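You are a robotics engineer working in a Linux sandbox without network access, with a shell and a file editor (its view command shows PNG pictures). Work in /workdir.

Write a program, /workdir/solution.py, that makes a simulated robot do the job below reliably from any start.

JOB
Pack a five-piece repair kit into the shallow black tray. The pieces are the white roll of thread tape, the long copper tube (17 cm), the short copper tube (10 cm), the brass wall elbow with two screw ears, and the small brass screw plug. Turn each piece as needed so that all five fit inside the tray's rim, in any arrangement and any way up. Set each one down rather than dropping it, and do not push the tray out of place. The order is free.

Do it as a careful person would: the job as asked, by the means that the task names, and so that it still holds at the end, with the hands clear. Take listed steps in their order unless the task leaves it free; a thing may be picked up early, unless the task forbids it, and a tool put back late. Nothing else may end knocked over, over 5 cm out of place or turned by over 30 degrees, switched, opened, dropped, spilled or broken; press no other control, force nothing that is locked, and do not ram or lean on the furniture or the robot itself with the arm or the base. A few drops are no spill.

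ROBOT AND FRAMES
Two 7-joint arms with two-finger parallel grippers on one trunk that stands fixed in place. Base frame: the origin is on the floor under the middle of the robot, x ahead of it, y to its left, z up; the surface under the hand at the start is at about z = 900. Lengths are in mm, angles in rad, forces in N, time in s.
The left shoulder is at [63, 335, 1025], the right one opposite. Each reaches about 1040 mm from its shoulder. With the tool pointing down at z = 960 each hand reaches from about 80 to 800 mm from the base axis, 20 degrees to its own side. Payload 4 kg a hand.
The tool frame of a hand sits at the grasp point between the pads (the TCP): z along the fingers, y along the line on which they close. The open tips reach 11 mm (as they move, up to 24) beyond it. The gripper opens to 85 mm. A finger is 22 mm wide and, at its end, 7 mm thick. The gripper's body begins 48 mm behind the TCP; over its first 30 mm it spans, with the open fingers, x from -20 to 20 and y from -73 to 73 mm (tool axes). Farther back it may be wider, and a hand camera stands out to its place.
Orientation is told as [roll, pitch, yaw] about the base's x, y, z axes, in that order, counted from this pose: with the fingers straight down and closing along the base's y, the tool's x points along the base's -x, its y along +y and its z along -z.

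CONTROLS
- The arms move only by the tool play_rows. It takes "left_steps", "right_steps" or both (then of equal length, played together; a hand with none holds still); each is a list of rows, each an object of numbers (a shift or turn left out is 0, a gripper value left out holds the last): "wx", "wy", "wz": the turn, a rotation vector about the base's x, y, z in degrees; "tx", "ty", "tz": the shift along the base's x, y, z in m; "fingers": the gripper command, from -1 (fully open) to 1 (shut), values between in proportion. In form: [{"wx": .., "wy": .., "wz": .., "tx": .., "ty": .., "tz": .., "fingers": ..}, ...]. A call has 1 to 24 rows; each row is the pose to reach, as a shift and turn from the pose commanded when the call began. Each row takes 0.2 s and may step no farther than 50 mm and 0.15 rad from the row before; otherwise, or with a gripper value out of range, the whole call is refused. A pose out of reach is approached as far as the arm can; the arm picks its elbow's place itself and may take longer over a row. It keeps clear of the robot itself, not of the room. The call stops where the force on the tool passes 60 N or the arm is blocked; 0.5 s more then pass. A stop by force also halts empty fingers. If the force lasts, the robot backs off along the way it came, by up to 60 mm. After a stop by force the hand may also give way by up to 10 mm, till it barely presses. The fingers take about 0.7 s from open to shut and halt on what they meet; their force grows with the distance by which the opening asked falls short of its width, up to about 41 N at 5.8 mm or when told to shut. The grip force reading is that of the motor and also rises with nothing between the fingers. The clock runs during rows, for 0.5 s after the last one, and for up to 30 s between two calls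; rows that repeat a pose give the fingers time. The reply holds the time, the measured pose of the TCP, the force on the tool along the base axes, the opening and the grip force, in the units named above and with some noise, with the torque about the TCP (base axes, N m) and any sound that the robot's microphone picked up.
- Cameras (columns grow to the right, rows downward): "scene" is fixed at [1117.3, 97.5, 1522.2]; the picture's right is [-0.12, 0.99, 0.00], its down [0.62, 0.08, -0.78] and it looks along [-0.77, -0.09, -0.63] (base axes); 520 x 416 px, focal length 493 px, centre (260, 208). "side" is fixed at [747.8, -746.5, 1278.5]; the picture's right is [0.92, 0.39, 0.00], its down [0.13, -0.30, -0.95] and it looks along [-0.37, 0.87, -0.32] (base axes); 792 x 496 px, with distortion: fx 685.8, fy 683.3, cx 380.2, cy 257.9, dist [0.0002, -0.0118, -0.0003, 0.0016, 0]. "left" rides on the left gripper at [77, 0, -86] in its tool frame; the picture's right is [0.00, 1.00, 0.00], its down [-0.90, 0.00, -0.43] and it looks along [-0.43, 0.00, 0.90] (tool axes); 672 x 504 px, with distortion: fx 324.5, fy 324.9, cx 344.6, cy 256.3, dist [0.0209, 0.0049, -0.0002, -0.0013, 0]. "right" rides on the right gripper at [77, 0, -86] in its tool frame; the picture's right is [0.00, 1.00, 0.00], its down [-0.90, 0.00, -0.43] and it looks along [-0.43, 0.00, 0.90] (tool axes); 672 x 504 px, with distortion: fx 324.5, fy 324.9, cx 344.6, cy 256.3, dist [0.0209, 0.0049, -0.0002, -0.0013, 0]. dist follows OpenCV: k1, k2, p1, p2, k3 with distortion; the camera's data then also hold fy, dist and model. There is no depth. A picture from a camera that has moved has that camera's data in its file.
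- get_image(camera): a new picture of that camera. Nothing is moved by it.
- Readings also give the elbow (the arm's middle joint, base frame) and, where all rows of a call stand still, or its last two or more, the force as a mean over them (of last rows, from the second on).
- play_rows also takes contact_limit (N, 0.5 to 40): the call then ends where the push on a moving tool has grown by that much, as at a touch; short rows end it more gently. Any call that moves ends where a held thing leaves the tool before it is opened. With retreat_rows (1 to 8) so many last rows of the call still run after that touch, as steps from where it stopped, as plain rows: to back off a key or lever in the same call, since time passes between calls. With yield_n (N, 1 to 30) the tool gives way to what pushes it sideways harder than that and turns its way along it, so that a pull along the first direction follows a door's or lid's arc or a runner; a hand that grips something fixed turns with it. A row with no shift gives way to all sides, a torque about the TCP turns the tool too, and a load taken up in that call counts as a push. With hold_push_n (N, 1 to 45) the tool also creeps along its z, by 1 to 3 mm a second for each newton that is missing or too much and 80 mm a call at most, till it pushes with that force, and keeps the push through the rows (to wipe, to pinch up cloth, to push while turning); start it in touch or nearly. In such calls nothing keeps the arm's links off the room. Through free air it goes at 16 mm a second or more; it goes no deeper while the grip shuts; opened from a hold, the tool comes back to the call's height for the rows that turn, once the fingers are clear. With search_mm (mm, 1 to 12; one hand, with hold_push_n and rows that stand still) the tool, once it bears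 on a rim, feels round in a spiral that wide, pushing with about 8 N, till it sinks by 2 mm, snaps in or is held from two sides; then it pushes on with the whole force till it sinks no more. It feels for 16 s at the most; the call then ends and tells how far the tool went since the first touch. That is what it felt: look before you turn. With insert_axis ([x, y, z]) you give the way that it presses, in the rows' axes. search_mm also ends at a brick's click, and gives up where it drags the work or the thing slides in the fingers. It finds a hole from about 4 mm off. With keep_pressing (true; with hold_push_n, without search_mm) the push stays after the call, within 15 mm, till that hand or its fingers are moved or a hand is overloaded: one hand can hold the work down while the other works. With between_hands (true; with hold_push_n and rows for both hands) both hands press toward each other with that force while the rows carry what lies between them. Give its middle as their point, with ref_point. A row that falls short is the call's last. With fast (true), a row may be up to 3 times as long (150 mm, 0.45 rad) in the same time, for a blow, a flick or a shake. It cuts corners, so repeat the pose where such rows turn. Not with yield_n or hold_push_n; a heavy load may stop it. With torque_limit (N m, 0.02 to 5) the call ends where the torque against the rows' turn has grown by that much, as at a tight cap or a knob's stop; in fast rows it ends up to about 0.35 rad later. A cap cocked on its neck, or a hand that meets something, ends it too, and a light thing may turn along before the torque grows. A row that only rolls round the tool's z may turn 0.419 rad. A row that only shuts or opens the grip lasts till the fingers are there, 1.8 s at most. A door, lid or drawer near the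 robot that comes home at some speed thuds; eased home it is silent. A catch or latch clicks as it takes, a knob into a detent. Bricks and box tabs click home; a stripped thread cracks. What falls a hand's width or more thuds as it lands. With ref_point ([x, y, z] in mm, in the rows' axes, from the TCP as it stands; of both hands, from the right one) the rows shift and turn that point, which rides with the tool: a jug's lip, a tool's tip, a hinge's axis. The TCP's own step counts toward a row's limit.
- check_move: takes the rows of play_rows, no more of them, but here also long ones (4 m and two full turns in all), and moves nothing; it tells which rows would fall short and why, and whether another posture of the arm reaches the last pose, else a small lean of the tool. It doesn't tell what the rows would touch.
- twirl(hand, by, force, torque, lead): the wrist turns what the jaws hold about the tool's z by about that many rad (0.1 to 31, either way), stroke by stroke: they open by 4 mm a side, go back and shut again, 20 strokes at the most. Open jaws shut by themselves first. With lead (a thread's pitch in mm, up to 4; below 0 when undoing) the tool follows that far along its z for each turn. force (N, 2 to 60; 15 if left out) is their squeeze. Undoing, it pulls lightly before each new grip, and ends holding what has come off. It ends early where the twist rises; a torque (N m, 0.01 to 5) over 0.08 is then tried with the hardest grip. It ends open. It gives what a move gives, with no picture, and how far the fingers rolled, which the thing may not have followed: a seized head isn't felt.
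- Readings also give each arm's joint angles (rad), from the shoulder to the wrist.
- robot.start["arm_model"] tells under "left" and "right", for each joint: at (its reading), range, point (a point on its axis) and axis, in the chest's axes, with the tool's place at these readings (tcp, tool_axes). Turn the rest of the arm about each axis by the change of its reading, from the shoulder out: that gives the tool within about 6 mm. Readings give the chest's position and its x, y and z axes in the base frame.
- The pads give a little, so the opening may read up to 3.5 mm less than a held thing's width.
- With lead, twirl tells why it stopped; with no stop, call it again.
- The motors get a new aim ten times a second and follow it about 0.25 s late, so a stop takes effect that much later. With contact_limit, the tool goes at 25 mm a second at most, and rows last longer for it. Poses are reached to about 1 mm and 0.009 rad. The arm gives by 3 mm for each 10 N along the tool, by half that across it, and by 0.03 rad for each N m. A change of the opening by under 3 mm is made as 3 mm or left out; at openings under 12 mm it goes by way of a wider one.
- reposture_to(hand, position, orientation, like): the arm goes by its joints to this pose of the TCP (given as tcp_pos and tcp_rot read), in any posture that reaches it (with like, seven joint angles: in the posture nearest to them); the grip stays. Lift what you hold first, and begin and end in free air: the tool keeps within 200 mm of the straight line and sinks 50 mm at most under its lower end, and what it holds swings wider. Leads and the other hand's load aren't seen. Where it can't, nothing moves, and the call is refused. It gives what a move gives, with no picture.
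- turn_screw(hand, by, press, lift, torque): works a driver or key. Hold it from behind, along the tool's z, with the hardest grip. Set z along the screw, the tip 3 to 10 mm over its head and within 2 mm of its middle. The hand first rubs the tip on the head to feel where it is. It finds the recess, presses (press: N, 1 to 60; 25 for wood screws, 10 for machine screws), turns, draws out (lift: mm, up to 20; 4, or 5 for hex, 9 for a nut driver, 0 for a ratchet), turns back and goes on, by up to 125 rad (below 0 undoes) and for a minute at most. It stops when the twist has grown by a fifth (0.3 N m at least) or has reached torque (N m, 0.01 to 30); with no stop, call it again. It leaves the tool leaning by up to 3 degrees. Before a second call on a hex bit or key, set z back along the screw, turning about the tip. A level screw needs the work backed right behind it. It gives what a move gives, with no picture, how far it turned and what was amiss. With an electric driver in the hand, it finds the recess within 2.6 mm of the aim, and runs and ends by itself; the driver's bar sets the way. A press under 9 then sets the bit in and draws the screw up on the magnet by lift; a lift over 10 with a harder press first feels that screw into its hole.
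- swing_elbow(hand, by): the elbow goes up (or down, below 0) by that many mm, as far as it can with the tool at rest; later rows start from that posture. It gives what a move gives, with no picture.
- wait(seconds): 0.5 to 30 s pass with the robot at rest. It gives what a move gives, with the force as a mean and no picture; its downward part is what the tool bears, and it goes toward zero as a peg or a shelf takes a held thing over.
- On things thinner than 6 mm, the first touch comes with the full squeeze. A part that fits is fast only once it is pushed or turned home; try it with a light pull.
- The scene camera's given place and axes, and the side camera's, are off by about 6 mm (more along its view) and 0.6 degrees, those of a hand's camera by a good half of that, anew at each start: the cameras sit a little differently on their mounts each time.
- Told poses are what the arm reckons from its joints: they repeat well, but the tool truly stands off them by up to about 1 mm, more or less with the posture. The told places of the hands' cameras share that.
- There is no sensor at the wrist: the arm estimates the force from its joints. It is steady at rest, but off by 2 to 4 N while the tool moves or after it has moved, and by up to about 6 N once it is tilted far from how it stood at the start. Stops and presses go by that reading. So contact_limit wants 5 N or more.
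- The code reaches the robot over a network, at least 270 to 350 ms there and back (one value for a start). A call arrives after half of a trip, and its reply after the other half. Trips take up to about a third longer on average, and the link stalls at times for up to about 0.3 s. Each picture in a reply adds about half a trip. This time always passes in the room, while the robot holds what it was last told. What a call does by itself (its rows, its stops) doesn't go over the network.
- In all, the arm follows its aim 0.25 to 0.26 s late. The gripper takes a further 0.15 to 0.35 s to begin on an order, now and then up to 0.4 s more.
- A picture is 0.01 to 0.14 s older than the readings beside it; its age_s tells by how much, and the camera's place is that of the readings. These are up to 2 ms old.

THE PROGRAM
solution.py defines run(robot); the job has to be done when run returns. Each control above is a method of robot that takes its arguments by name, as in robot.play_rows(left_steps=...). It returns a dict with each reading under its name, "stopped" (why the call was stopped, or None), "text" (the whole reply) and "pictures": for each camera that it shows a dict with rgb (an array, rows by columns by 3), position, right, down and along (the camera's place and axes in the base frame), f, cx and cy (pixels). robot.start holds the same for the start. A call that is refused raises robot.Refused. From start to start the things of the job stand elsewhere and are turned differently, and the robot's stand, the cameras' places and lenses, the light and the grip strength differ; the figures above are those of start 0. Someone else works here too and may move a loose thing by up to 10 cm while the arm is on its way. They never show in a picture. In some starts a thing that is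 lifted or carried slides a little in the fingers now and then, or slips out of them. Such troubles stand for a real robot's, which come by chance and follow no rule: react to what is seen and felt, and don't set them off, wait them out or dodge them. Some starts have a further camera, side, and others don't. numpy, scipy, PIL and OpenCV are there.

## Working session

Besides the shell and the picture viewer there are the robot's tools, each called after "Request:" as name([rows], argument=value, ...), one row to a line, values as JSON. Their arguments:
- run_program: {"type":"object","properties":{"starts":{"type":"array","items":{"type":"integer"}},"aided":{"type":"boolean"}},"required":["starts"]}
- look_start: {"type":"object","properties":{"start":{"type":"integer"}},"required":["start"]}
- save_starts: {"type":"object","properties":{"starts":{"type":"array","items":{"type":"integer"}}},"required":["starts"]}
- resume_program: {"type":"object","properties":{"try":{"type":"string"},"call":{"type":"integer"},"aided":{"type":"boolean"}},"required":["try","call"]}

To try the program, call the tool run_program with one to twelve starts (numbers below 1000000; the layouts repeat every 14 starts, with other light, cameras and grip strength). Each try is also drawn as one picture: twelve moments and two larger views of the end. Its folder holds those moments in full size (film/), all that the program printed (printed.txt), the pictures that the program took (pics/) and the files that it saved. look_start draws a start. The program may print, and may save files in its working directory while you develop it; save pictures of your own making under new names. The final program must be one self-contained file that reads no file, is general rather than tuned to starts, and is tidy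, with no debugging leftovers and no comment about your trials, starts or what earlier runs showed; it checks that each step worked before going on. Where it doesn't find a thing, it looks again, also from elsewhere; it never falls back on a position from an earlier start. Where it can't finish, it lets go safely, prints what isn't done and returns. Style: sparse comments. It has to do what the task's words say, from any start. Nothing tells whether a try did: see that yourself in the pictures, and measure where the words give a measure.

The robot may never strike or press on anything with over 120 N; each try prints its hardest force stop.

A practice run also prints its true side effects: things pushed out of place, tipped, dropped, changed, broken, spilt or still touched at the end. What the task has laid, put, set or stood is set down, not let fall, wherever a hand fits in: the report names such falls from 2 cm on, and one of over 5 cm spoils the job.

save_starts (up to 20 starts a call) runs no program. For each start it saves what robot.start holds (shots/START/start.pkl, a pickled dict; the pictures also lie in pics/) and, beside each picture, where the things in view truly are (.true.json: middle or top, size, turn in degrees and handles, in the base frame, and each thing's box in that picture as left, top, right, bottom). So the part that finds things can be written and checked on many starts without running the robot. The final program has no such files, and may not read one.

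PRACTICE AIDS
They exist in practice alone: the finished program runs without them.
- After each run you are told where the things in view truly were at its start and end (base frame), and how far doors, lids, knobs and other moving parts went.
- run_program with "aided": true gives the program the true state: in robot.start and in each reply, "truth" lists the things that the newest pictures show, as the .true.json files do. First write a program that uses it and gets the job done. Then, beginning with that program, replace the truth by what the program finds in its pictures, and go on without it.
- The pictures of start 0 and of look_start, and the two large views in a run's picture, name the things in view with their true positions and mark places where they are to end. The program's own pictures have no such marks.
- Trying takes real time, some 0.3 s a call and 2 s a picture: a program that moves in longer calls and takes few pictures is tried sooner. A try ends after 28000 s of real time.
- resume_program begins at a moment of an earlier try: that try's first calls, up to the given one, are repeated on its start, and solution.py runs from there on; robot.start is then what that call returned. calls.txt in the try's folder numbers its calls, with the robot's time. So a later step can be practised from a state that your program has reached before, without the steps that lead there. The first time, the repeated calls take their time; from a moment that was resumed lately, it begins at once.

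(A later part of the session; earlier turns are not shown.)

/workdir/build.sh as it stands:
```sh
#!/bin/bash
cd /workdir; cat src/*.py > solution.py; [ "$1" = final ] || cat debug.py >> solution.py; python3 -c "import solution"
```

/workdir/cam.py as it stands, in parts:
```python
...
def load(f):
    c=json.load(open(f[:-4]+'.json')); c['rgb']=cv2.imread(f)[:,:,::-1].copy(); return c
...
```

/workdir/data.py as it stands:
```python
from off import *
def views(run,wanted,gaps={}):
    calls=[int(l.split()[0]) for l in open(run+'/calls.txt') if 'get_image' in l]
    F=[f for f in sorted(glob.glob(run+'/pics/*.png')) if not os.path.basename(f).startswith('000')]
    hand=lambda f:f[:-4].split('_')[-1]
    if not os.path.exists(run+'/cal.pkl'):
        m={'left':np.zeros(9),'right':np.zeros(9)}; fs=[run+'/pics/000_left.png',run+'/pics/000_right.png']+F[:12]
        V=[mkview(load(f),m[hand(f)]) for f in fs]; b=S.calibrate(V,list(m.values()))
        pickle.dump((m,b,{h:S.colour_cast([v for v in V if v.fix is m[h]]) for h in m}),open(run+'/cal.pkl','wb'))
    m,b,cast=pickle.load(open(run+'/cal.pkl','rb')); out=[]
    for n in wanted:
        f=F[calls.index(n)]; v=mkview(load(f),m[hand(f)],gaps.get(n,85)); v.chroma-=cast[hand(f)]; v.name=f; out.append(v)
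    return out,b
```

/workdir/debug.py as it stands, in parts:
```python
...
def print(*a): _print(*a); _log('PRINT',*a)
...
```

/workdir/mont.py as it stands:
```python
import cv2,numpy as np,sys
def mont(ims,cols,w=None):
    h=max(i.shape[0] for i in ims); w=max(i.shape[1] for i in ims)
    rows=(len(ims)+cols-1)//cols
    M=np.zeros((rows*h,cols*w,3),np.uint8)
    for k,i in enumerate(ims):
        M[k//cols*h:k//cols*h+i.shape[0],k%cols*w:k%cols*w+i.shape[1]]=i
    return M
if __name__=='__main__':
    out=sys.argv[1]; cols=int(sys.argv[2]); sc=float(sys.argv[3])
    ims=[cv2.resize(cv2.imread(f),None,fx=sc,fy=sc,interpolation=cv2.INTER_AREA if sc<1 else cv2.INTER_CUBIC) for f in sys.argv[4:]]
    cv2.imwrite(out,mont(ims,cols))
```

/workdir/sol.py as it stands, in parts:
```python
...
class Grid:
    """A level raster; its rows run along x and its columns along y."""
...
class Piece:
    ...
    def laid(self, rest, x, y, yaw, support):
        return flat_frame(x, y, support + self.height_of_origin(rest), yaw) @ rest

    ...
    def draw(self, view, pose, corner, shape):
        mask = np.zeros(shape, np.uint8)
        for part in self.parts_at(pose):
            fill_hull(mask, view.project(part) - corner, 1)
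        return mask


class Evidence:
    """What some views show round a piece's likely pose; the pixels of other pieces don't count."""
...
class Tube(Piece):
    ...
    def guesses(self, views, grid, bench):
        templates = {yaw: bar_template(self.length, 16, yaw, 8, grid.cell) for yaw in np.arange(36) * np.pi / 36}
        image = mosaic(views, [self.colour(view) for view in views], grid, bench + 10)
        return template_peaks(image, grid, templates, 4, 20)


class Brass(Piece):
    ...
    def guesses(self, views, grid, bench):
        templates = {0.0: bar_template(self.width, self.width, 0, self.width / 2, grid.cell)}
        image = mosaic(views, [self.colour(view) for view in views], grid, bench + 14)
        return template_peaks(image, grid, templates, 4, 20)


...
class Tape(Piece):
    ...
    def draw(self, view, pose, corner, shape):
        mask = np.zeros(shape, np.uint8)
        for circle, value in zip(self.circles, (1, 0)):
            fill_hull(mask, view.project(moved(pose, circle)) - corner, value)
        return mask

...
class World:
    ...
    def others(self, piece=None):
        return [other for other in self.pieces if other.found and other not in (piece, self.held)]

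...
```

```bash
cd /workdir; cat debug.py; cat lg.sh; cat t18.py t25.py t26.py; ls runs
```

```text
# ================= debug harness (not part of the final program)
import time as _time
np.set_printoptions(suppress=True, precision=1, linewidth=170)
_NAMES={'roll of thread tape':'tape','long copper tube':'long tube','short copper tube':'short tube','hex brass wall elbow':'elbow','brass test plug':'plug','tube tray':'tray'}
_T={}; _N=[0,0.0]
_F=[]
def _log(*a):
    if not _F: _F.append(open('log.txt','w'))
    _print(f'[{_N[0]} t{_N[1]:.0f}]',*a,file=_F[0],flush=True)
_print=print
def print(*a): _print(*a); _log('PRINT',*a)
def _wrap(cls,name,after=None,before=None):
    f=getattr(cls,name)
    def g(self,*a,**k):
        if before: before(self,*a,**k)
        r=f(self,*a,**k)
        if after: after(self,r,*a,**k)
        return r
    setattr(cls,name,g)
def _err(name,pose):
    if name not in _T or pose is None: return ''
    t=_T[name]; c=pose[:3,3]+(pose[:3,:3]@(0,2.6,1.7) if name=='elbow' else pose[:3,2]*1.6 if name=='plug' else (0,0,11) if name=='tray' else 0)
    return f" err{c-t['centre']} tilt{t.get('tilt')}"
class _Robot:
    def __init__(s,r): s.r=r; s.start=r.start; s.Refused=r.Refused; s.note(r.start)
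    def note(s,r):
        _N[1]=r.get('time',_N[1])
        if r.get('truth'):
            tr=r['truth']; tr=tr['things'] if isinstance(tr,dict) else tr
            for t in tr:
                if t['name'] in _NAMES and 'centre' in t: _T[_NAMES[t['name']]]=t
        snd=[l for l in r.get('text','').split('\n') if 'sound' in l or 'heard' in l]
        if snd: _log('SOUND',snd)
        return r
    def call(s,name,k):
        _N[0]+=1; t=_time.time(); r=getattr(s.r,name)(**k); _RT[name]=_RT.get(name,0)+_time.time()-t
        return s.note(r)
    def play_rows(s,**k): return s.call('play_rows',k)
    def get_image(s,**k): return s.call('get_image',k)
    def check_move(s,**k):
        r=s.call('check_move',k)
        if 'every row' not in r['text']: _log('CHECK',r['text'][:300])
        return r
    def reposture_to(s,**k):
        r=s.call('reposture_to',k); _log('REPOSTURE',k['like'],r[k['hand']+'_joint angles']); return r
_REC=[]; _RT={}
def _a(x): return None if x is None else f'{x[:3]} y{x[3]:.2f} p{x[4]:.2f}'
_wrap(Packer,'transfer',before=lambda s,p:_log('==',p.name,'try',p.tries))
_wrap(Packer,'push_free',lambda s,r,p:_log('PUSHED',p.name,p.pose[:3,3]))
_wrap(Packer,'plan',lambda s,r,p,k:_log('plan',r[0].arm.name,_a(r[0].aim),f'w{r[0].grip.width:.1f} open{r[0].opening:.0f} off{r[0].grip.offset} m{r[0].merit:.1f}','->',getattr(r[1],'__name__','relay'),_a(r[2]),_err(p.name,p.pose)))
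_wrap(Packer,'confirm',lambda s,r,p,a,t:_log('confirm',_Q[0],_err(p.name,p.pose)))
_wrap(Packer,'take',lambda s,r,p,k:_log('took gap',k.arm.gap,'held',s.held_pose[:3,3],'rel',_rel(s)))
_wrap(Packer,'look_in_hand',lambda s,r:_log('in hand',f'cov{_C[-1]:.2f}->{_C[-2]:.2f}',s.held_pose[:3,3],'rel',_rel(s),'gap',s.carrier.gap,_err(s.world.held.name,r.tool@s.held_pose)))
_wrap(Arm,'feel_down',lambda s,r,a,w:_log(f'felt left {r:.1f}',_a(s.aim),s.reading['stopped'] and 'touch',s.read('wrist_force'),'j',s.read('joint angles')))
_wrap(Arm,'play',lambda s,r,*a,**k:r and not k and _log('STOP',r,_a(s.aim)))
_Q=['']; _M={}
def _q(s,r,p): _Q[0]=f'q{r:.2f} vis{s.in_sight:.2f}'
_wrap(Evidence,'quality',_q)
def _m(s,r,p,e,n): _M[p.name]=max(_M.get(p.name,0),r[0])
_wrap(World,'match',_m)
def _tf(s,r,v,p,reach):
    if len(v)==1: _log(f'tray c{r[1]:.2f} vis{r[2]:.2f}',(r[0]-p)[:2,3],_err('tray',r[0]))
    else: _M['tray']=max(_M.get('tray',0),r[1])
_wrap(Tray,'fit',_tf)
def _ti(s,r,*a):
    inv=np.linalg.inv(s.tray.pose) if s.tray.pose is not None else np.eye(4)
    _log('seen',f"tray c{_M.get('tray',0):.2f}{'' if s.tray.found else ' LOST'};",'; '.join(p.name+f' q{_M.get(p.name,0):.2f}'+(' LOST' if not p.found else (' LEANS' if p.leans else '')+(' fallen' if p.pose[2,2]<.99 else '')+(f' uv{(inv@p.pose)[:2,3]}' if s.over_tray(p.pose[:3,3]) else f' {p.pose[:3,3].round()}')) for p in s.pieces if p.name in _M or not p.found)); _M.clear()
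_wrap(World,'take_in',_ti)
_C=[]
_wrap(Evidence,'coverage',lambda s,r,p:_C.append(r))
def _rel(s):
    t=_T.get(s.world.held.name)
    return '' if t is None else moved(np.linalg.inv(tool_frame(s.carrier.aim)),np.array(t['centre'],float))
_G=[]
def _tr(s,r,*a,**k):
    if not _G: _G.append(open('moves.txt','w'))
    _print(_N[0],s.name,len(a[0]),_a(s.aim),round(s.gap),file=_G[0],flush=True)
_wrap(Arm,'play',_tr)
_SABOTAGE=0.0; _TARGETED=0; _RNG=[]
_travel=Packer.travel
def _dropping(s,arm,goal,gap=None,onward=()):
    p=s.world.held
    if p and not getattr(p,'_done',False):
        p._done=True
        if _RNG[0].random()<_SABOTAGE:
            if _TARGETED:
                g=_RNG[0]; sg=g.choice([-1,1],2); tray=s.world.tray.pose
                uv={'tape':(96,33),'plug':(g.uniform(0,60),75),'elbow':(g.uniform(0,80),g.uniform(55,75))}.get(p.name,(g.uniform(0,30),73))
                spot=moved(tray,np.r_[sg*uv,0]); goal=goal.copy()
                goal[:2]+=spot[:2]-(tool_frame(goal)@s.held_pose)[:2,3]; goal[2]-=14
                aims=s.way(arm,goal); arm.rise_and_follow(aims); arm.go(goal)
                _log('SABOTAGE',p.name,_a(arm.aim),'uv',sg*uv); arm.set_fingers(s.held_width+12); arm.set_fingers(0)
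                raise Setback('dropped on purpose')
            aims=s.way(arm,goal); n=len(aims); back=int(_RNG[0].choice([0,1,2,3,4,5,6,8,n//2]))
            arm.rise_and_follow(aims[:max(n-back,2)])
            _log('SABOTAGE',p.name,_a(arm.aim),'uv',(np.linalg.inv(s.world.tray.pose)@tool_frame(arm.aim)@s.held_pose)[:3,3])
            arm.set_fingers(s.held_width+12); arm.set_fingers(0)
            raise Setback('dropped on purpose')
    return _travel(s,arm,goal,gap,onward)
Packer.travel=_dropping
def run(robot):
    t=_time.time(); _RNG.append(np.random.default_rng(int(robot.start['pictures']['left']['rgb'].sum())))
    try: Packer(_Robot(robot)).pack()
    finally: _log('real',round(_time.time()-t),'cpu',round(_time.process_time()))
#!/bin/bash
# lg.sh run from to [pattern]
awk -v a=$2 -v b=$3 '{n=substr($1,2)+0; if(n>=a&&n<=b)print}' runs/$1/log.txt | grep -E "${4:-.}" | sed -E 's/ t[0-9]+\]/]/; s/ +/ /g' | cut -c1-${W:-200}
from data import *
import sys
def world_at(run,upto,lost=None):
    calls=[int(l.split()[0]) for l in open(run+'/calls.txt') if 'get_image' in l]
    V,b=views(run,calls[:12]); w=S.World(); w.bench=b
    w.take_in([V[k:k+2] for k in range(0,12,2)])
    for l in [l for l in open(run+'/log.txt') if '] seen ' in l][1:]:
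        n=int(l[1:].split()[0])
        if n>upto: break
        if n==upto and lost: next(p for p in w.pieces if p.name==lost).found=False
        V,b=views(run,[calls[calls.index(n)-1],n]); w.take_in([V])
    return w
def picture(w):
    h=w.heights(w.grid); im=cv2.applyColorMap(np.clip(h*1.2,0,255).astype(np.uint8),cv2.COLORMAP_TURBO); im[(h==0)&w.ground()]=(90,90,90); im[(h==0)&~w.ground()]=0
    return cv2.resize(im,None,fx=3,fy=3,interpolation=0)
if __name__=='__main__':
    w=world_at('runs/014_start14',99)
    c=w.cloud; c=c[(c[:,0]<830)&(c[:,0]>650)&(np.abs(c[:,1]+360)<30)&(c[:,2]>980)]
    print(len(c),np.unique((c/10).round()*10,axis=0).astype(int).tolist())
    class R: Refused=RuntimeError; start=pickle.load(open('shots/14/start.pkl','rb'))
    P=S.Packer(R()); P.world=w; arm=P.arms[1]
    S.Arm.aim=property(lambda s:np.array([746.5,-150.7,931,-2.59,0.3])); S.Arm.gap=property(lambda s:19.1)
    plug=w.pieces[4]; w.held=plug; P.held_pose=np.linalg.inv(S.tool_frame(arm.aim))@plug.pose
    aims=P.way(arm,np.array([359.2,-243.3,933.7+36,-3.07,0.3])); print(aims[::2])
    im=picture(w)
    for a in aims: cv2.circle(im,tuple((w.grid.to_cells(a)[::-1]*3).astype(int)),2,(255,255,255),-1)
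    cv2.imwrite('pics/m1.png',im[::-1,::-1])
from t18 import *
import inspect,itertools
run,call,name=sys.argv[1],int(sys.argv[2]),sys.argv[3]; st=int(run.split('start')[1]); run='runs/'+run
if os.path.exists(f'{run}/w{call}.pkl') and len(sys.argv)<5: w=pickle.load(open(f'{run}/w{call}.pkl','rb'))
else: w=world_at(run,call,name); pickle.dump(w,open(f'{run}/w{call}.pkl','wb'))
class R: Refused=RuntimeError; start=pickle.load(open(f'shots/{st%14}/start.pkl','rb'))
P=S.Packer(R()); P.world=w; p=next(p for p in w.pieces if p.name==name); inv=np.linalg.inv(w.tray.pose)
print(p.found,p.leans,p.pose[:3].round(2).tolist(),'uv',(inv@p.pose)[:3,3])
G=S.grips_on(p); print(len(G),[(round(g.closing,2),round(g.width),g.offset,round(g.tips-w.bench),round(g.overlap)) for g in G[:10]])
t=time.time(); K=S.picks_of(p,P.arms,w); print('picks',[(k.arm.name,k.aim,round(k.merit,1)) for k in K[:5]],round(time.time()-t,1))
t=time.time(); r=S.push_for(p,P.arms,w); print('push',r and (r[0].name,r[1],r[2]),round(time.time()-t,1))
g=S.Grid(p.pose[:2,3]-170,p.pose[:2,3]+170,1.0); h=w.heights(g); im=cv2.applyColorMap(np.clip(np.sqrt(h)*17,0,255).astype(np.uint8),cv2.COLORMAP_TURBO); im[h==0]=90
sp=g.to_world(np.moveaxis(np.indices(g.shape),0,2)); im[(h==0)&~w.ground()[w.grid.index(sp)]]=0
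V,b=views(run,[call]); cv2.imwrite('pics/m1.png',np.hstack([V[0].rgb[...,::-1],cv2.resize(im[::-1,::-1],(504,504),interpolation=0)]))
from t18 import *
RUNS={0:'016_start28',1:'017_start43',2:'017_start44',3:'017_start45',4:'014_start18',5:'016_start33',6:'017_start48',7:'017_start49',8:'014_start22',9:'014_start23',10:'016_start38',11:'017_start53',12:'013_start12',13:'013_start13'}
def survey_world(st):
    f=f'runs/{RUNS[st]}/w0.pkl'
    if not os.path.exists(f) or 'fresh' in sys.argv: pickle.dump(world_at('runs/'+RUNS[st],0),open(f,'wb'))
    return pickle.load(open(f,'rb'))
class FakeArm(S.Arm):
    now=None; g=85.0
    aim=property(lambda s:s.now if s.now is not None else np.array([500,200*s.side,1000,s.side*2.5,0.3])); gap=property(lambda s:s.g)
S.Arm=FakeArm
if __name__=='__main__':
  for st in RUNS:
    w=survey_world(st)
    class R: Refused=RuntimeError; start=pickle.load(open(f'shots/{st}/start.pkl','rb'))
    P=S.Packer(R()); P.world=w; P.pieces=sorted(w.pieces,key=lambda p:list(S.SLOTS).index(p.name)); out=[]
    for p in P.pieces:
        try: pick,g,aim=P.plan(p,S.picks_of(p,P.arms,w))
        except S.Setback as e: out.append(str(e)); continue
        arm=pick.arm; arm.now=pick.aim; arm.g=pick.grip.width; w.held=p; P.held_pose=np.linalg.inv(S.tool_frame(pick.aim))@p.pose
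        aims=P.way(arm,S.raised(aim,36)); h=[S.moved(S.tool_frame(a)@P.held_pose,p.corners)[:,2].min()-w.bench for a in aims]
        out.append(f"{p.name[:5]} {'' if g==P.slot_goal else 'RELAY '}m{pick.merit:.0f} p{pick.aim[4]:.2f} n{len(aims)} h{h[0]:.0f}/{max(h):.0f}"); arm.now=None; w.held=None
        p.pose=S.tool_frame(aim)@P.held_pose; p.set_down=True
    print(st,' | '.join(out))
002_start2
003_start2
004_start2
006_start0
006_start13
006_start6
006_start7
007_start0
008_start1
008_start11
008_start4
008_start6
009_start1
010_start1
011_start1
011_start7
012_start1
013_start10
013_start12
013_start13
013_start2
013_start3
013_start5
013_start7
013_start8
013_start9
014_start14
014_start15
014_start16
014_start17
014_start18
014_start19
014_start20
014_start21
014_start22
014_start23
015_start14
016_start28
016_start29
016_start30
016_start33
016_start34
016_start38
017_start43
017_start44
017_start45
017_start48
017_start49
017_start53
```

```bash
cd /workdir; ./build.sh final; grep -c SABOTAGE solution.py; ./lg.sh 017_start43 0 9999 'PRINT|PUSHED|SABOT|==|plan' | head -80
```

```text
0
[31] == tape try 1
[38] plan right [498.9 -33.4 923.2] y-3.15 p0.00 w52.4 open64 off0 m20.9 -> slot_goal [ 553.5 -154.9 927.2] y-3.16 p0.00 err[-0.1 -0.4 0.6] tilt0
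[47] SABOTAGE tape [ 560.7 -104. 948.7] y-3.16 p0.00 uv [ 96 -33]
[49] PRINT tape: dropped on purpose
[49] == tape try 2
[51] PRINT tape: the right arm stopped: stopped in row 2 (right hand): the held thing left the tool; the commanded pose is now the measured one
[51] == tape try 3
[57] PRINT tape: there is no room to take it
[57] == elbow try 1
[62] plan right [393.4 -11.9 931. ] y-3.17 p0.00 w27.7 open40 off0 m22.6 -> slot_goal [ 560.4 -249.3 935. ] y-3.13 p0.00 err[-0.2 0.2 -0.2] tilt0
[72] SABOTAGE elbow [ 593.5 -205.2 957.5] y-3.13 p0.00 uv [-16.9 -68.2]
[74] PRINT elbow: dropped on purpose
[74] == elbow try 2
[87] PUSHED elbow [ 627.3 -223.2 915.9]
[87] == elbow try 3
[100] PUSHED elbow [ 629.6 -236.5 920.8]
[100] == plug try 1
[106] plan right [ 374.8 -263.9 927. ] y-4.40 p0.00 w18.9 open31 off0 m22.5 -> slot_goal [ 486.5 -251.9 931. ] y-3.13 p0.00 err[-0.2 0.1 0.1] tilt0
[115] SABOTAGE plug [ 451.8 -242.6 953.3] y-3.14 p0.00 uv [-52.1 75. ]
[117] PRINT plug: dropped on purpose
[117] == plug try 2
[129] PUSHED plug [ 442.3 -170.1 911.1]
[129] == plug try 3
[135] PRINT plug: there is no room to take it
[135] == short tube try 1
[143] plan left [491.4 402.4 927.1] y2.52 p0.00 w15.9 open28 off0 m19.7 -> slot_goal [ 496.6 -148.9 931.1] y1.58 p0.00 err[ 0.4 -0.7 0.1] tilt0
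[153] SABOTAGE short tube [ 452.7 -198.3 952.9] y1.58 p0.01 uv [-7. 73.]
[155] PRINT short tube: dropped on purpose
[165] == short tube try 2
[174] plan right [ 405.6 -242. 927.1] y-4.71 p0.00 w15.9 open28 off0 m19.4 -> slot_goal [ 496.6 -148.9 931.1] y-4.70 p0.00 err[-0.5 -1. 0.1] tilt30
[193] == long tube try 1
[201] plan right [427.1 219.5 928.4] y-1.00 p0.15 w15.9 open28 off25 m16.4 -> slot_goal [ 516.9 -211.9 932.4] y-4.71 p0.15 err[ 0.8 -1.1 0.1] tilt0
[225] == elbow try 4
[237] PUSHED elbow [ 625.9 -198. 915.6]
[237] == elbow try 5
[243] plan right [ 630.4 -204.6 947.1] y-3.90 p0.00 w32.0 open44 off0 m19.4 -> slot_goal [ 557.5 -247. 951.1] y-2.35 p0.00 err[-3.2 0.8 -3.2] tilt78
[246] PRINT elbow: it is no longer where it was seen
[246] == elbow try 6
[258] PUSHED elbow [ 634.3 -229.8 914.9]
[258] == plug try 4
[274] PUSHED plug [ 443.3 -244.5 911.7]
[274] == plug try 5
[293] PUSHED plug [ 458.6 -235.8 909.4]
[293] == plug try 6
[308] PUSHED plug [ 440.7 -155.9 911.4]
[308] == elbow try 7
[321] PUSHED elbow [ 631.9 -205.6 915.6]
[321] == plug try 7
[337] PUSHED plug [455.4 -78. 911.8]
[341] PRINT Not done: elbow, plug not seen lying in the tray.
```

Request:
run_program(starts=[100,103])

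```text
start 100: the program ran to its end; ended at 271 s after 173 calls; force stops 0; side effects: none; picture: runs/018_start100/film.png
truly, at the start (base frame, mm): roll of thread tape middle [566.0, 67.0, 907.0], turned 118.0 degrees; tube tray top [437.0, 7.0, 904.0], turned 99.0 degrees; long copper tube middle [413.0, 255.0, 908.0], turned -88.0 degrees; short copper tube middle [414.0, 396.0, 908.0], turned 31.0 degrees; hex brass wall elbow middle [498.0, 192.0, 916.0], turned 156.0 degrees; brass test plug middle [587.0, -181.0, 913.0], turned -141.0 degrees; tube tray middle [437.0, 7.0, 911.0], turned 99.0 degrees; new copper end cap middle [650.0, -81.0, 911.0], turned 110.0 degrees; new copper end cap middle [658.0, -59.0, 911.0], turned 60.0 degrees; sanding block middle [430.0, -330.0, 915.0], turned -85.0 degrees; tin of end caps middle [670.0, -75.0, 925.0], turned -90.0 degrees; new copper end cap middle [670.0, -96.0, 911.0], turned -90.0 degrees; new copper end cap middle [670.0, -75.0, 911.0], turned 160.0 degrees; new copper end cap middle [682.0, -59.0, 911.0], turned 10.0 degrees; new copper end cap middle [689.0, -81.0, 911.0], turned -40.0 degrees; hand cup brush middle [545.0, -343.0, 912.0], turned 82.0 degrees
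truly, at the end (base frame, mm): roll of thread tape middle [456.0, 57.0, 911.0], turned -55.0 degrees; tube tray top [437.0, 7.0, 904.0], turned 99.0 degrees; long copper tube middle [427.0, 1.0, 912.0], turned -80.0 degrees; short copper tube middle [401.0, 42.0, 912.0], turned -80.0 degrees; hex brass wall elbow middle [478.0, -46.0, 920.0], turned 100.0 degrees; brass test plug middle [408.0, -61.0, 917.0], turned -132.0 degrees; vice jaw middle [354.0, -670.0, 970.0], slid to 0.0 (shut 0.0, open 80.0); vice screw bar middle [280.0, -670.0, 946.0], turned to 0.0 degrees (shut 0.0, open 200.0); sanding block middle [430.0, -330.0, 915.0], turned -85.0 degrees; batch card middle [560.0, -470.0, 900.0], turned 0.0 degrees; hand cup brush middle [545.0, -343.0, 912.0], turned 82.0 degrees; copper coupling middle [639.0, 547.0, 909.0], turned -113.0 degrees; copper coupling middle [651.0, 512.0, 909.0], turned -67.0 degrees; copper coupling middle [657.0, 541.0, 909.0], turned -111.0 degrees; copper coupling middle [674.0, 503.0, 909.0], turned -90.0 degrees; copper coupling middle [673.0, 479.0, 909.0], turned 178.0 degrees
truly, parts that move: scale power key slides from 0 (shut) to 2 (open) mm: -0 at the start, -0 to -0 on the way, -0 at the end; brusher spindle brush turns from 0 (shut) to 360 (open) degrees: 0 at the start, 0 to 0 on the way, 0 at the end; tare key slides from 0 (shut) to 2 (open) mm: -0 at the start, -0 to -0 on the way, -0 at the end; brusher switch turns from -11 (shut) to 11 (open) degrees: -11 at the start, -11 to -11 on the way, -11 at the end; sample key slides from 0 (shut) to 2 (open) mm: -0 at the start, -0 to -0 on the way, -0 at the end; vice jaw slides from 0 (shut) to 80 (open) mm: 0 at the start, 0 to 0 on the way, 0 at the end;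 vice screw bar turns from 0 (shut) to 200 (open) degrees: 0 at the start, 0 to 0 on the way, 0 at the end
All five pieces are in the tray.

start 103: the program ran to its end; ended at 379 s after 209 calls; force stops 0; side effects: none; picture: runs/018_start103/film.png
truly, at the start (base frame, mm): roll of thread tape middle [550.0, 53.0, 907.0], turned 84.0 degrees; tube tray top [441.0, -142.0, 904.0], turned 63.0 degrees; long copper tube middle [490.0, 116.0, 908.0], turned -172.0 degrees; short copper tube middle [384.0, 365.0, 908.0], turned 29.0 degrees; hex brass wall elbow middle [537.0, 188.0, 916.0], turned 157.0 degrees; brass test plug middle [721.0, -398.0, 913.0], turned -170.0 degrees; scale power key middle [685.0, 120.0, 947.0], slid to -0.0 (shut 0.0, open 2.0); tube tray middle [441.0, -142.0, 911.0], turned 63.0 degrees; tare key middle [685.0, 75.0, 947.0], slid to -0.0 (shut 0.0, open 2.0); sample key middle [685.0, 28.0, 947.0], slid to -0.0 (shut 0.0, open 2.0); sanding block middle [430.0, -380.0, 915.0], turned -85.0 degrees; new copper end cap middle [682.0, -109.0, 911.0], turned 10.0 degrees; tin of end caps middle [670.0, -125.0, 925.0], turned -90.0 degrees; new copper end cap middle [670.0, -125.0, 911.0], turned 160.0 degrees; counting scale middle [790.0, 50.0, 932.0], turned -90.0 degrees; new copper end cap middle [670.0, -146.0, 911.0], turned -90.0 degrees
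truly, at the end (base frame, mm): roll of thread tape middle [486.0, -115.0, 911.0], turned 77.0 degrees; tube tray top [441.0, -142.0, 904.0], turned 63.0 degrees; long copper tube middle [434.0, -140.0, 912.0], turned 63.0 degrees; short copper tube middle [434.0, -95.0, 912.0], turned -117.0 degrees; hex brass wall elbow middle [441.0, -210.0, 920.0], turned 63.0 degrees; brass test plug middle [376.0, -177.0, 917.0], turned -27.0 degrees; vice jaw middle [354.0, -720.0, 970.0], slid to 0.0 (shut 0.0, open 80.0); vice screw bar middle [280.0, -720.0, 946.0], turned to 0.0 degrees (shut 0.0, open 200.0); sanding block middle [430.0, -380.0, 915.0], turned -85.0 degrees; batch card middle [560.0, -520.0, 900.0], turned 0.0 degrees; hand cup brush middle [545.0, -393.0, 912.0], turned 82.0 degrees; copper coupling middle [639.0, 497.0, 909.0], turned -113.0 degrees; copper coupling middle [657.0, 491.0, 909.0], turned -111.0 degrees; copper coupling middle [651.0, 462.0, 909.0], turned -67.0 degrees; copper slip coupling middle [668.0, 547.0, 909.0], turned -110.0 degrees; rubber stamp middle [680.0, -590.0, 939.0], turned -90.0 degrees
truly, parts that move: scale power key slides from 0 (shut) to 2 (open) mm: -0 at the start, -0 to -0 on the way, -0 at the end; tare key slides from 0 (shut) to 2 (open) mm: -0 at the start, -0 to -0 on the way, -0 at the end; sample key slides from 0 (shut) to 2 (open) mm: -0 at the start, -0 to -0 on the way, -0 at the end; brusher spindle brush turns from 0 (shut) to 360 (open) degrees: 0 at the start, 0 to 0 on the way, 0 at the end; brusher switch turns from -11 (shut) to 11 (open) degrees: -11 at the start, -11 to -11 on the way, -11 at the end; vice jaw slides from 0 (shut) to 80 (open) mm: 0 at the start, 0 to 0 on the way, 0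 at the end; vice screw bar turns from 0 (shut) to 200 (open) degrees: 0 at the start, 0 to 0 on the way, 0 at the end; top drawer of the right unit slides from 0 (shut) to 475 (open) mm: 0 at the start, 0 to 0 on the way, 0 at the end
tape: it is no longer where it was seen
All five pieces are in the tray.
```

```bash
cd /workdir; W=260 ./lg.sh 017_start43 49 140 | head -70; cat data.py
```

```text
[49] PRINT tape: dropped on purpose
[49] == tape try 2
[51] STOP stopped in row 2 (right hand): the held thing left the tool; the commanded pose is now the measured one [ 560. -104.1 973.8] y-3.16 p0.00
[51] PRINT tape: the right arm stopped: stopped in row 2 (right hand): the held thing left the tool; the commanded pose is now the measured one
[51] == tape try 3
[57] seen tray c1.30; tape q0.93 uv[ 61.6 -27.3]
[57] PRINT tape: there is no room to take it
[57] == elbow try 1
[62] seen tray c0.31; elbow q0.96 [393. -12. 914.]
[62] plan right [393.4 -11.9 931. ] y-3.17 p0.00 w27.7 open40 off0 m22.6 -> slot_goal [ 560.4 -249.3 935. ] y-3.13 p0.00 err[-0.2 0.2 -0.2] tilt0
[65] confirm q0.95 vis1.00 err[-0.2 -0.2 -0.2] tilt0
[66] felt left -0.5 [393.3 -12.3 930.5] y-3.18 p-0.00 None [0.8 0.6 0.5] j [ 0.6 0.5 -0.2 1.6 0.1 1.1 -0.9]
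[67] confirm q0.96 vis0.90 err[ 0.3 -0.2 -0.2] tilt0
[68] took gap 27.5 held [ 0.6 -0. 16.8] rel [-2.4 -0.2 14.9]
[72] SABOTAGE elbow [ 593.5 -205.2 957.5] y-3.13 p0.00 uv [-16.9 -68.2]
[74] PRINT elbow: dropped on purpose
[74] == elbow try 2
[80] seen tray c1.58; tape q0.92 uv[ 61.1 -27.9]; elbow q0.91 fallen [ 623. -204. 915.]
[84] confirm q0.92 vis1.00 err[-1.2 -1.2 -0.8] tilt78
[85] felt left -0.2 [ 608.5 -158.7 927.1] y-2.83 p-0.00 None [-0.5 -0.2 0.3] j [ 0.2 0.7 -0.2 1.2 0.1 1.2 -0.1]
[87] PUSHED elbow [ 627.3 -223.2 915.9]
[87] == elbow try 3
[93] seen tray c0.53; elbow q0.79 fallen [ 627. -218. 921.]
[97] confirm q0.76 vis1.00 err[-1.4 1.5 -1.2] tilt78
[98] felt left -0.4 [ 627.3 -176.3 951.9] y-3.13 p-0.01 None [ 0.5 -0.1 1.7] j [ 0.2 0.7 -0.1 1.1 0.1 1.3 -0.3]
[100] PUSHED elbow [ 629.6 -236.5 920.8]
[100] == plug try 1
[106] seen tray c0.77; plug q0.85 [ 375. -264. 912.]
[106] plan right [ 374.8 -263.9 927. ] y-4.40 p0.00 w18.9 open31 off0 m22.5 -> slot_goal [ 486.5 -251.9 931. ] y-3.13 p0.00 err[-0.2 0.1 0.1] tilt0
[109] confirm q0.89 vis1.00 err[ 0.2 -0.3 0.1] tilt0
[110] felt left 0.1 [ 374.8 -264.2 927. ] y-4.39 p0.00 None [-0.7 -0.5 1.3] j [ 0.6 0.2 0.5 2.1 -0.1 0.9 -1.3]
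[111] confirm q0.92 vis1.00 err[-0.5 0.5 0.1] tilt0
[112] took gap 19.2 held [-0.7 0.4 15.9] rel [-0.1 -0. 14.4]
[115] SABOTAGE plug [ 451.8 -242.6 953.3] y-3.14 p0.00 uv [-52.1 75. ]
[117] PRINT plug: dropped on purpose
[117] == plug try 2
[123] seen tray c1.28; plug q0.97 [ 452. -243. 912.]
[126] confirm q0.97 vis0.77 err[ 0.4 -1.1 0.1] tilt0
[127] felt left -0.4 [ 445.2 -269.8 926.9] y-4.58 p-0.00 None [-0.8 -0.1 0.7] j [ 0.5 0.3 0.5 1.9 -0.2 1. -1.4]
[129] PUSHED plug [ 442.3 -170.1 911.1]
[129] == plug try 3
[135] seen tray c1.41; tape q0.92 uv[ 61.9 -28.4]; plug q0.91 LEANS [ 454. -185. 915.]
[135] PRINT plug: there is no room to take it
[135] == short tube try 1
from off import *
def views(run,wanted,gaps={}):
    calls=[int(l.split()[0]) for l in open(run+'/calls.txt') if 'get_image' in l]
    F=[f for f in sorted(glob.glob(run+'/pics/*.png')) if not os.path.basename(f).startswith('000')]
    hand=lambda f:f[:-4].split('_')[-1]
    if not os.path.exists(run+'/cal.pkl'):
        m={'left':np.zeros(9),'right':np.zeros(9)}; fs=[run+'/pics/000_left.png',run+'/pics/000_right.png']+F[:12]
        V=[mkview(load(f),m[hand(f)]) for f in fs]; b=S.calibrate(V,list(m.values()))
        pickle.dump((m,b,{h:S.colour_cast([v for v in V if v.fix is m[h]]) for h in m}),open(run+'/cal.pkl','wb'))
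    m,b,cast=pickle.load(open(run+'/cal.pkl','rb')); out=[]
    for n in wanted:
        f=F[calls.index(n)]; v=mkview(load(f),m[hand(f)],gaps.get(n,85)); v.chroma-=cast[hand(f)]; v.name=f; out.append(v)
    return out,b
```

View /workdir/runs/018_start103/film.png

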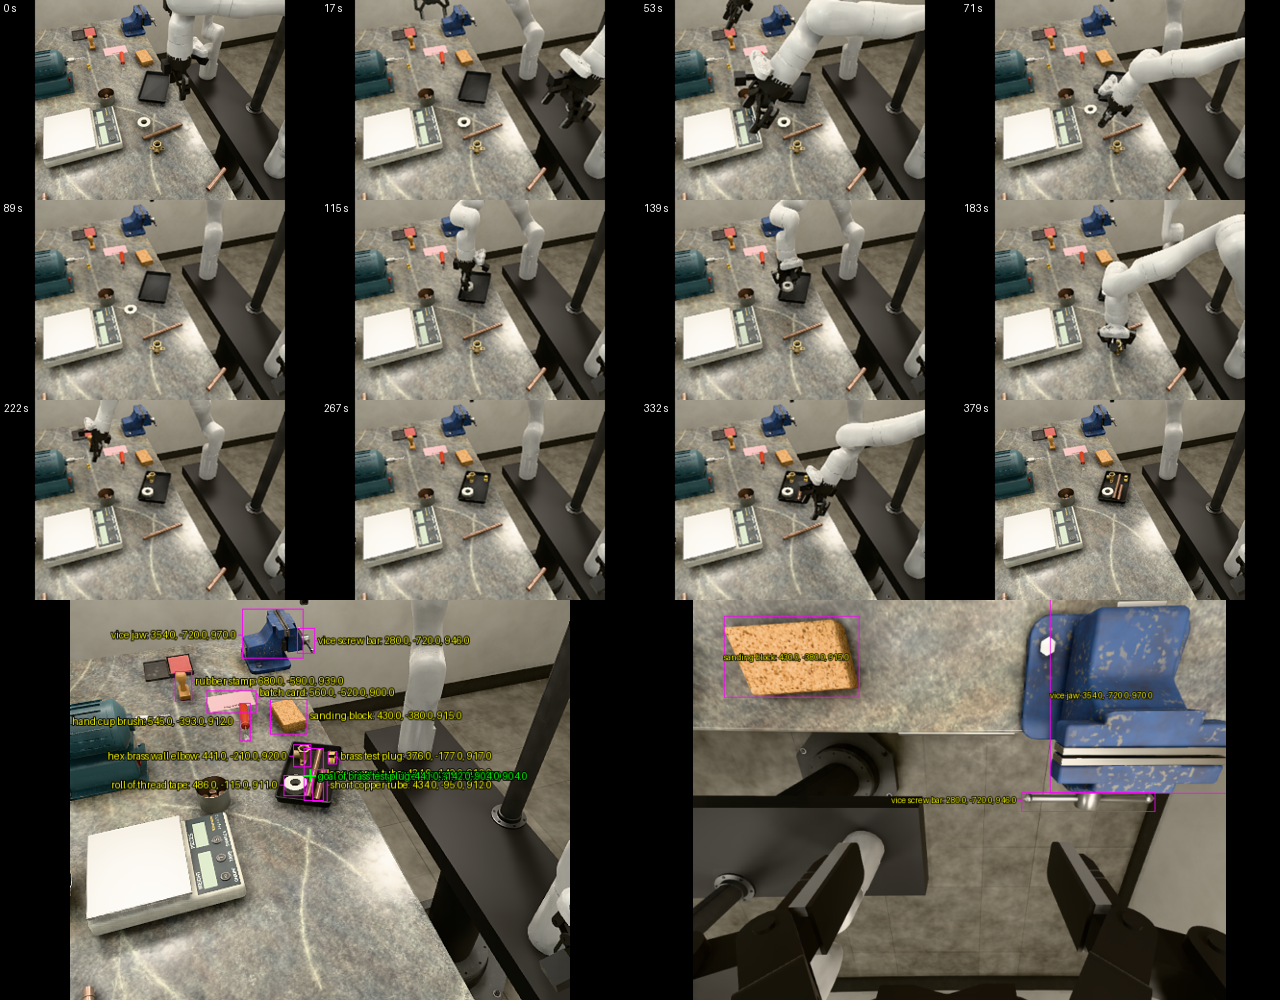

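```bash
cd /workdir; cat off.py; sed -i 's/^        try: pick,g,aim=P.plan/        if not p.found: out.append(p.name+" UNFOUND"); continue\n        try: pick,g,aim=P.plan/' t26.py; time python3 t26.py
```

```text
import glob,json,os,pickle,time,numpy as np,cv2,re
np.set_printoptions(suppress=True,precision=2,linewidth=170)
import importlib.util
src=''.join(open(f).read() for f in sorted(glob.glob('/workdir/src/*.py')))
open('/workdir/sol.py','w').write(src)
import sol as S
from cam import load
from mont import mont
a=np.arcsin(0.4305); MOUNT=np.eye(4); MOUNT[:3]=np.array([[0,1,0],[-np.cos(a),0,-np.sin(a)],[-np.sin(a),0,np.cos(a)],[77,0,-86]]).T
def mkview(c,mount,gap=85):
    T=np.eye(4); T[:3]=np.array([c[k] for k in ('right','down','along','position')]).T
    return S.View(c,T@np.linalg.inv(MOUNT),gap,mount)
def survey(run,n=99):
    mounts={'left':np.zeros(9),'right':np.zeros(9)}; V=[]
    for f in sorted(glob.glob(run+'/pics/*.png')):
        h=f[:-4].split('_')[-1]
        if h in mounts and len(V)<n: V.append(mkview(load(f),mounts[h])); V[-1].name=os.path.basename(f)[:-4]
    return V,mounts
NAMES={'roll of thread tape':'tape','long copper tube':'long tube','short copper tube':'short tube','hex brass wall elbow':'elbow','brass test plug':'plug','tube tray':'tray'}
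def truth(start):
    T={}
    for f in glob.glob(f'/workdir/shots/{start%14}/pics/*.true.json'):
        for t in json.load(open(f))['things']:
            if t['name'] in NAMES and 'centre' in t: T[NAMES[t['name']]]=np.r_[t['centre'],np.radians(t['yaw'])]
    return T
0 tape m21 p0.00 n13 h32/40 | elbow m21 p0.15 n29 h32/40 | plug m18 p0.30 n32 h60/74 | short m20 p0.00 n30 h32/40 | long  m19 p0.00 n31 h32/46
1 tape m21 p0.00 n11 h35/40 | elbow m22 p0.00 n23 h32/40 | plug m23 p0.00 n9 h32/40 | short m20 p0.00 n37 h32/40 | long  m18 p0.00 n32 h32/46
2 tape m21 p0.00 n11 h32/40 | elbow m22 p0.00 n23 h32/40 | plug m22 p0.00 n19 h32/40 | short m19 p0.00 n25 h32/40 | long  m19 p0.00 n19 h32/50
3 tape m21 p0.00 n15 h32/40 | elbow m22 p0.00 n29 h32/40 | plug m22 p0.00 n25 h32/49 | short m19 p0.00 n31 h32/40 | long  m19 p0.00 n30 h38/52
4 tape m21 p0.00 n26 h32/40 | elbow m19 p0.30 n30 h32/40 | plug m23 p0.00 n15 h32/43 | short m20 p0.00 n33 h32/40 | long  m19 p0.00 n17 h32/52
5 tape m21 p0.00 n13 h32/40 | elbow m22 p0.00 n27 h32/40 | plug UNFOUND | short m19 p0.00 n33 h32/40 | long  m19 p0.00 n21 h32/50
6 tape m19 p0.15 n21 h32/40 | elbow m21 p0.15 n23 h32/40 | plug m16 p0.54 n29 h119/119 | short m19 p0.00 n39 h32/41 | long  m19 p0.00 n15 h32/51
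7 tape m21 p0.00 n23 h32/40 | elbow m21 p0.15 n29 h32/40 | plug m22 p0.00 n23 h32/49 | short m19 p0.00 n33 h32/40 | long  m19 p0.00 n15 h38/50
8 tape m21 p0.00 n23 h32/40 | elbow m23 p0.00 n27 h32/40 | plug m23 p0.00 n21 h32/40 | short m20 p0.00 n32 h32/40 | long  m19 p0.00 n19 h32/46
9 tape m21 p0.00 n25 h32/40 | elbow m21 p0.15 n28 h32/40 | plug m23 p0.00 n25 h32/52 | short m20 p0.00 n39 h32/40 | long  m19 p0.00 n23 h32/51
10 tape m21 p0.00 n17 h32/40 | elbow m19 p0.30 n37 h32/40 | plug m20 p0.00 n24 h32/40 | short m20 p0.00 n35 h32/40 | long  m17 p0.15 n31 h38/52
11 tape m20 p0.00 n23 h32/40 | elbow m19 p0.30 n27 h45/45 | plug m19 p0.30 n18 h88/88 | short m19 p0.00 n43 h32/40 | long  m19 p0.00 n21 h32/46
12 tape m21 p0.00 n25 h32/40 | elbow m21 p0.15 n25 h32/40 | plug m22 p0.00 n37 h82/82 | short m20 p0.00 n25 h32/40 | long  m19 p0.00 n23 h32/51
13 tape m21 p0.00 n25 h32/40 | elbow m22 p0.00 n28 h32/40 | plug m22 p0.00 n21 h32/40 | short m20 p0.00 n41 h32/40 | long  m19 p0.00 n17 h32/52
real	2m42.217s
user	2m48.242s
sys	0m11.382s
```

```bash
cd /workdir; W=260 ./lg.sh 016_start33 0 9999 'seen|==' | head -24; for s in 014_start19 013_start5; do W=260 ./lg.sh $s 0 9999 'seen' | head -1; done; for s in runs/01[4-7]*; do echo -n "$s "; W=260 ./lg.sh $(basename $s) 0 9999 'seen' | head -1 | grep -o 'q0\.[0-9]*\( LOST\)\?' | tr '\n' ' '; echo; done
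```

```text
[32] seen tray c1.56; long tube q0.95 [489. 116. 908.]; short tube q0.95 [384. 365. 908.]; tape q0.92 [550. 53. 907.]; elbow q0.91 [536. 185. 914.]; plug q0.74 [ 720. -397. 911.]
[32] == tape try 1
[39] seen tray c0.92; long tube q0.94 [489. 116. 908.]; tape q0.93 [550. 53. 907.]; elbow q0.94 [536. 185. 914.]
[64] seen tray c1.84; tape q0.93 uv[ 44.4 -27.9]
[64] == elbow try 1
[72] seen tray c0.00; long tube q0.95 [490. 116. 908.]; elbow q0.95 [535. 185. 914.]
[82] == elbow try 2
[88] seen tray c1.48; tape q0.92 uv[ 45. -27.9]; elbow q0.96 [489. -12. 914.]
[110] seen tray c1.93; tape q0.93 uv[ 44.2 -27.9]; elbow q0.94 uv[-57.7 -34.3]
[110] == plug try 1
[115] seen tray c0.00; plug q0.88 [ 721. -398. 911.]
[126] == plug try 2
[131] seen tray c1.83; tape q0.92 uv[ 44.1 -28.1]; elbow q0.96 uv[-58.2 -34.3]; plug q0.86 uv[-64.3 8.3]
[151] seen tray c1.94; tape q0.93 uv[ 44.3 -27.9]; elbow q0.94 uv[-57.5 -34.5]; plug q0.85 uv[-61.3 40. ]
[151] == short tube try 1
[159] seen tray c0.00; short tube q0.97 [384. 365. 908.]
[181] seen tray c1.86; short tube q0.95 uv[39.6 27.6]; tape q0.93 uv[ 44.3 -28. ]; elbow q0.95 uv[-57.7 -34.5]; plug q0.85 uv[-61. 40.]
[181] == long tube try 1
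[189] seen tray c0.40; long tube q0.96 [489. 115. 908.]
[199] == long tube try 2
[205] seen tray c1.47; long tube q0.96 [506. 41. 908.]; short tube q0.93 uv[39.4 27.9]; tape q0.93 uv[ 44.9 -27.3]
[210] seen tray c1.28; long tube q0.95 [506. 41. 908.]; short tube q0.90 uv[35.1 28. ]; tape q0.92 uv[ 44.8 -27.4]
[232] seen tray c1.86; long tube q0.95 uv[-5.5 6.2]; short tube q0.93 uv[38.8 28.1]; tape q0.93 uv[ 44.3 -27.8]; elbow q0.95 uv[-57.8 -34.5]; plug q0.87 uv[-61. 39.7]
[31] seen tray c1.44; long tube q0.93 [490. 116. 909.]; short tube q0.91 [385. 364. 909.]; tape q0.89 [550. 53. 908.]; elbow q0.92 [536. 185. 915.]; plug q0.84 [ 720. -398. 912.]
[31] seen tray c1.50; long tube q0.94 [490. 116. 909.]; short tube q0.94 [385. 365. 909.]; tape q0.91 [550. 53. 908.]; elbow q0.91 [536. 186. 915.]; plug q0.76 [ 721. -397. 912.]
runs/014_start14 q0.94 q0.94 q0.92 q0.91 q0.87 
runs/014_start15 q0.95 q0.93 q0.91 q0.93 q0.84 
runs/014_start16 q0.94 q0.92 q0.89 q0.92 q0.89 
runs/014_start17 q0.92 q0.92 q0.89 q0.91 q0.89 
runs/014_start18 q0.94 q0.96 q0.89 q0.90 q0.84 
runs/014_start19 q0.93 q0.91 q0.89 q0.92 q0.84 
runs/014_start20 q0.92 q0.94 q0.84 q0.86 q0.91 
runs/014_start21 q0.95 q0.93 q0.93 q0.92 q0.91 
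runs/014_start22 q0.95 q0.93 q0.92 q0.89 q0.86 
runs/014_start23 q0.94 q0.91 q0.91 q0.91 q0.88 
runs/015_start14 
runs/016_start28 q0.94 q0.94 q0.92 q0.90 q0.87 
runs/016_start29 q0.95 q0.95 q0.89 q0.93 q0.86 
runs/016_start30 q0.95 q0.94 q0.87 q0.89 q0.91 
runs/016_start33 q0.95 q0.95 q0.92 q0.91 q0.74 
runs/016_start34 q0.94 q0.92 q0.91 q0.91 q0.85 
runs/016_start38 q0.91 q0.93 q0.86 q0.84 q0.78 
runs/017_start43 q0.95 q0.95 q0.89 q0.92 q0.80 
runs/017_start44 q0.94 q0.94 q0.91 q0.93 q0.88 
runs/017_start45 q0.93 q0.93 q0.87 q0.90 q0.88 
runs/017_start48 q0.94 q0.93 q0.90 q0.91 q0.87 
runs/017_start49 q0.93 q0.91 q0.93 q0.85 q0.82 
runs/017_start53 q0.92 q0.92 q0.91 q0.93 q0.86 awk: fatal: cannot open file `runs/015_start14/log.txt' for reading: No such file or directory
```

```bash
cd /workdir; cat > t27.py <<'E'
from t18 import *
run='runs/016_start33'
calls=[int(l.split()[0]) for l in open(run+'/calls.txt') if 'get_image' in l]
V,b=views(run,calls[:12]); w=pickle.load(open(run+'/w0.pkl','rb'))
p=w.pieces[4]
for x,y,yaw in p.guesses(V,S.Grid(*S.WORK_AREA,2.0),w.bench):
    g=p.laid(p.rests[0],x,y,yaw,w.bench); e=S.Evidence(p,V,g,w.others(p)); m=w.match(p,e,g); print(x,y,e.in_sight,m[0],m[1][:3,3],m[2],[(os.path.basename(v.name),round(s,2)) for v,*_,s in e.windows])
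    if abs(x-720)<15:
        e=S.Evidence(p,V,m[1],w.others(p)); m=w.match(p,e,m[1]); print(' again',m[0],m[1][:3,3],m[2])
        T=[]
        for v,c,match,counts,s in e.windows:
            h,wd=match.shape; im=v.rgb[c[1]:c[1]+h,c[0]:c[0]+wd,::-1]; mask=p.draw(v,m[1],c,match.shape)
            T.append(np.vstack([cv2.resize(i,(300,300),interpolation=0) for i in (im,(np.dstack([match,mask,match])*255).astype(np.uint8))]))
        cv2.imwrite('pics/m1.png',np.hstack(T))
E
python3 t27.py
```

```text
720.0 -394.0 1.0 0.6693077716354133 [ 720.09 -396.68  911.17] False [('038_right.png', np.float64(0.77)), ('036_right.png', np.float64(0.75))]
 again 0.6774824664513495 [ 719.9  -396.42  911.17] False
542.0 200.0 0.0 0.0 [542.   200.   911.17] False []
518.0 192.0 0.0 0.0 [518.   192.   911.17] False []
548.0 178.0 0.0 0.0 [548.   178.   911.17] False []
```

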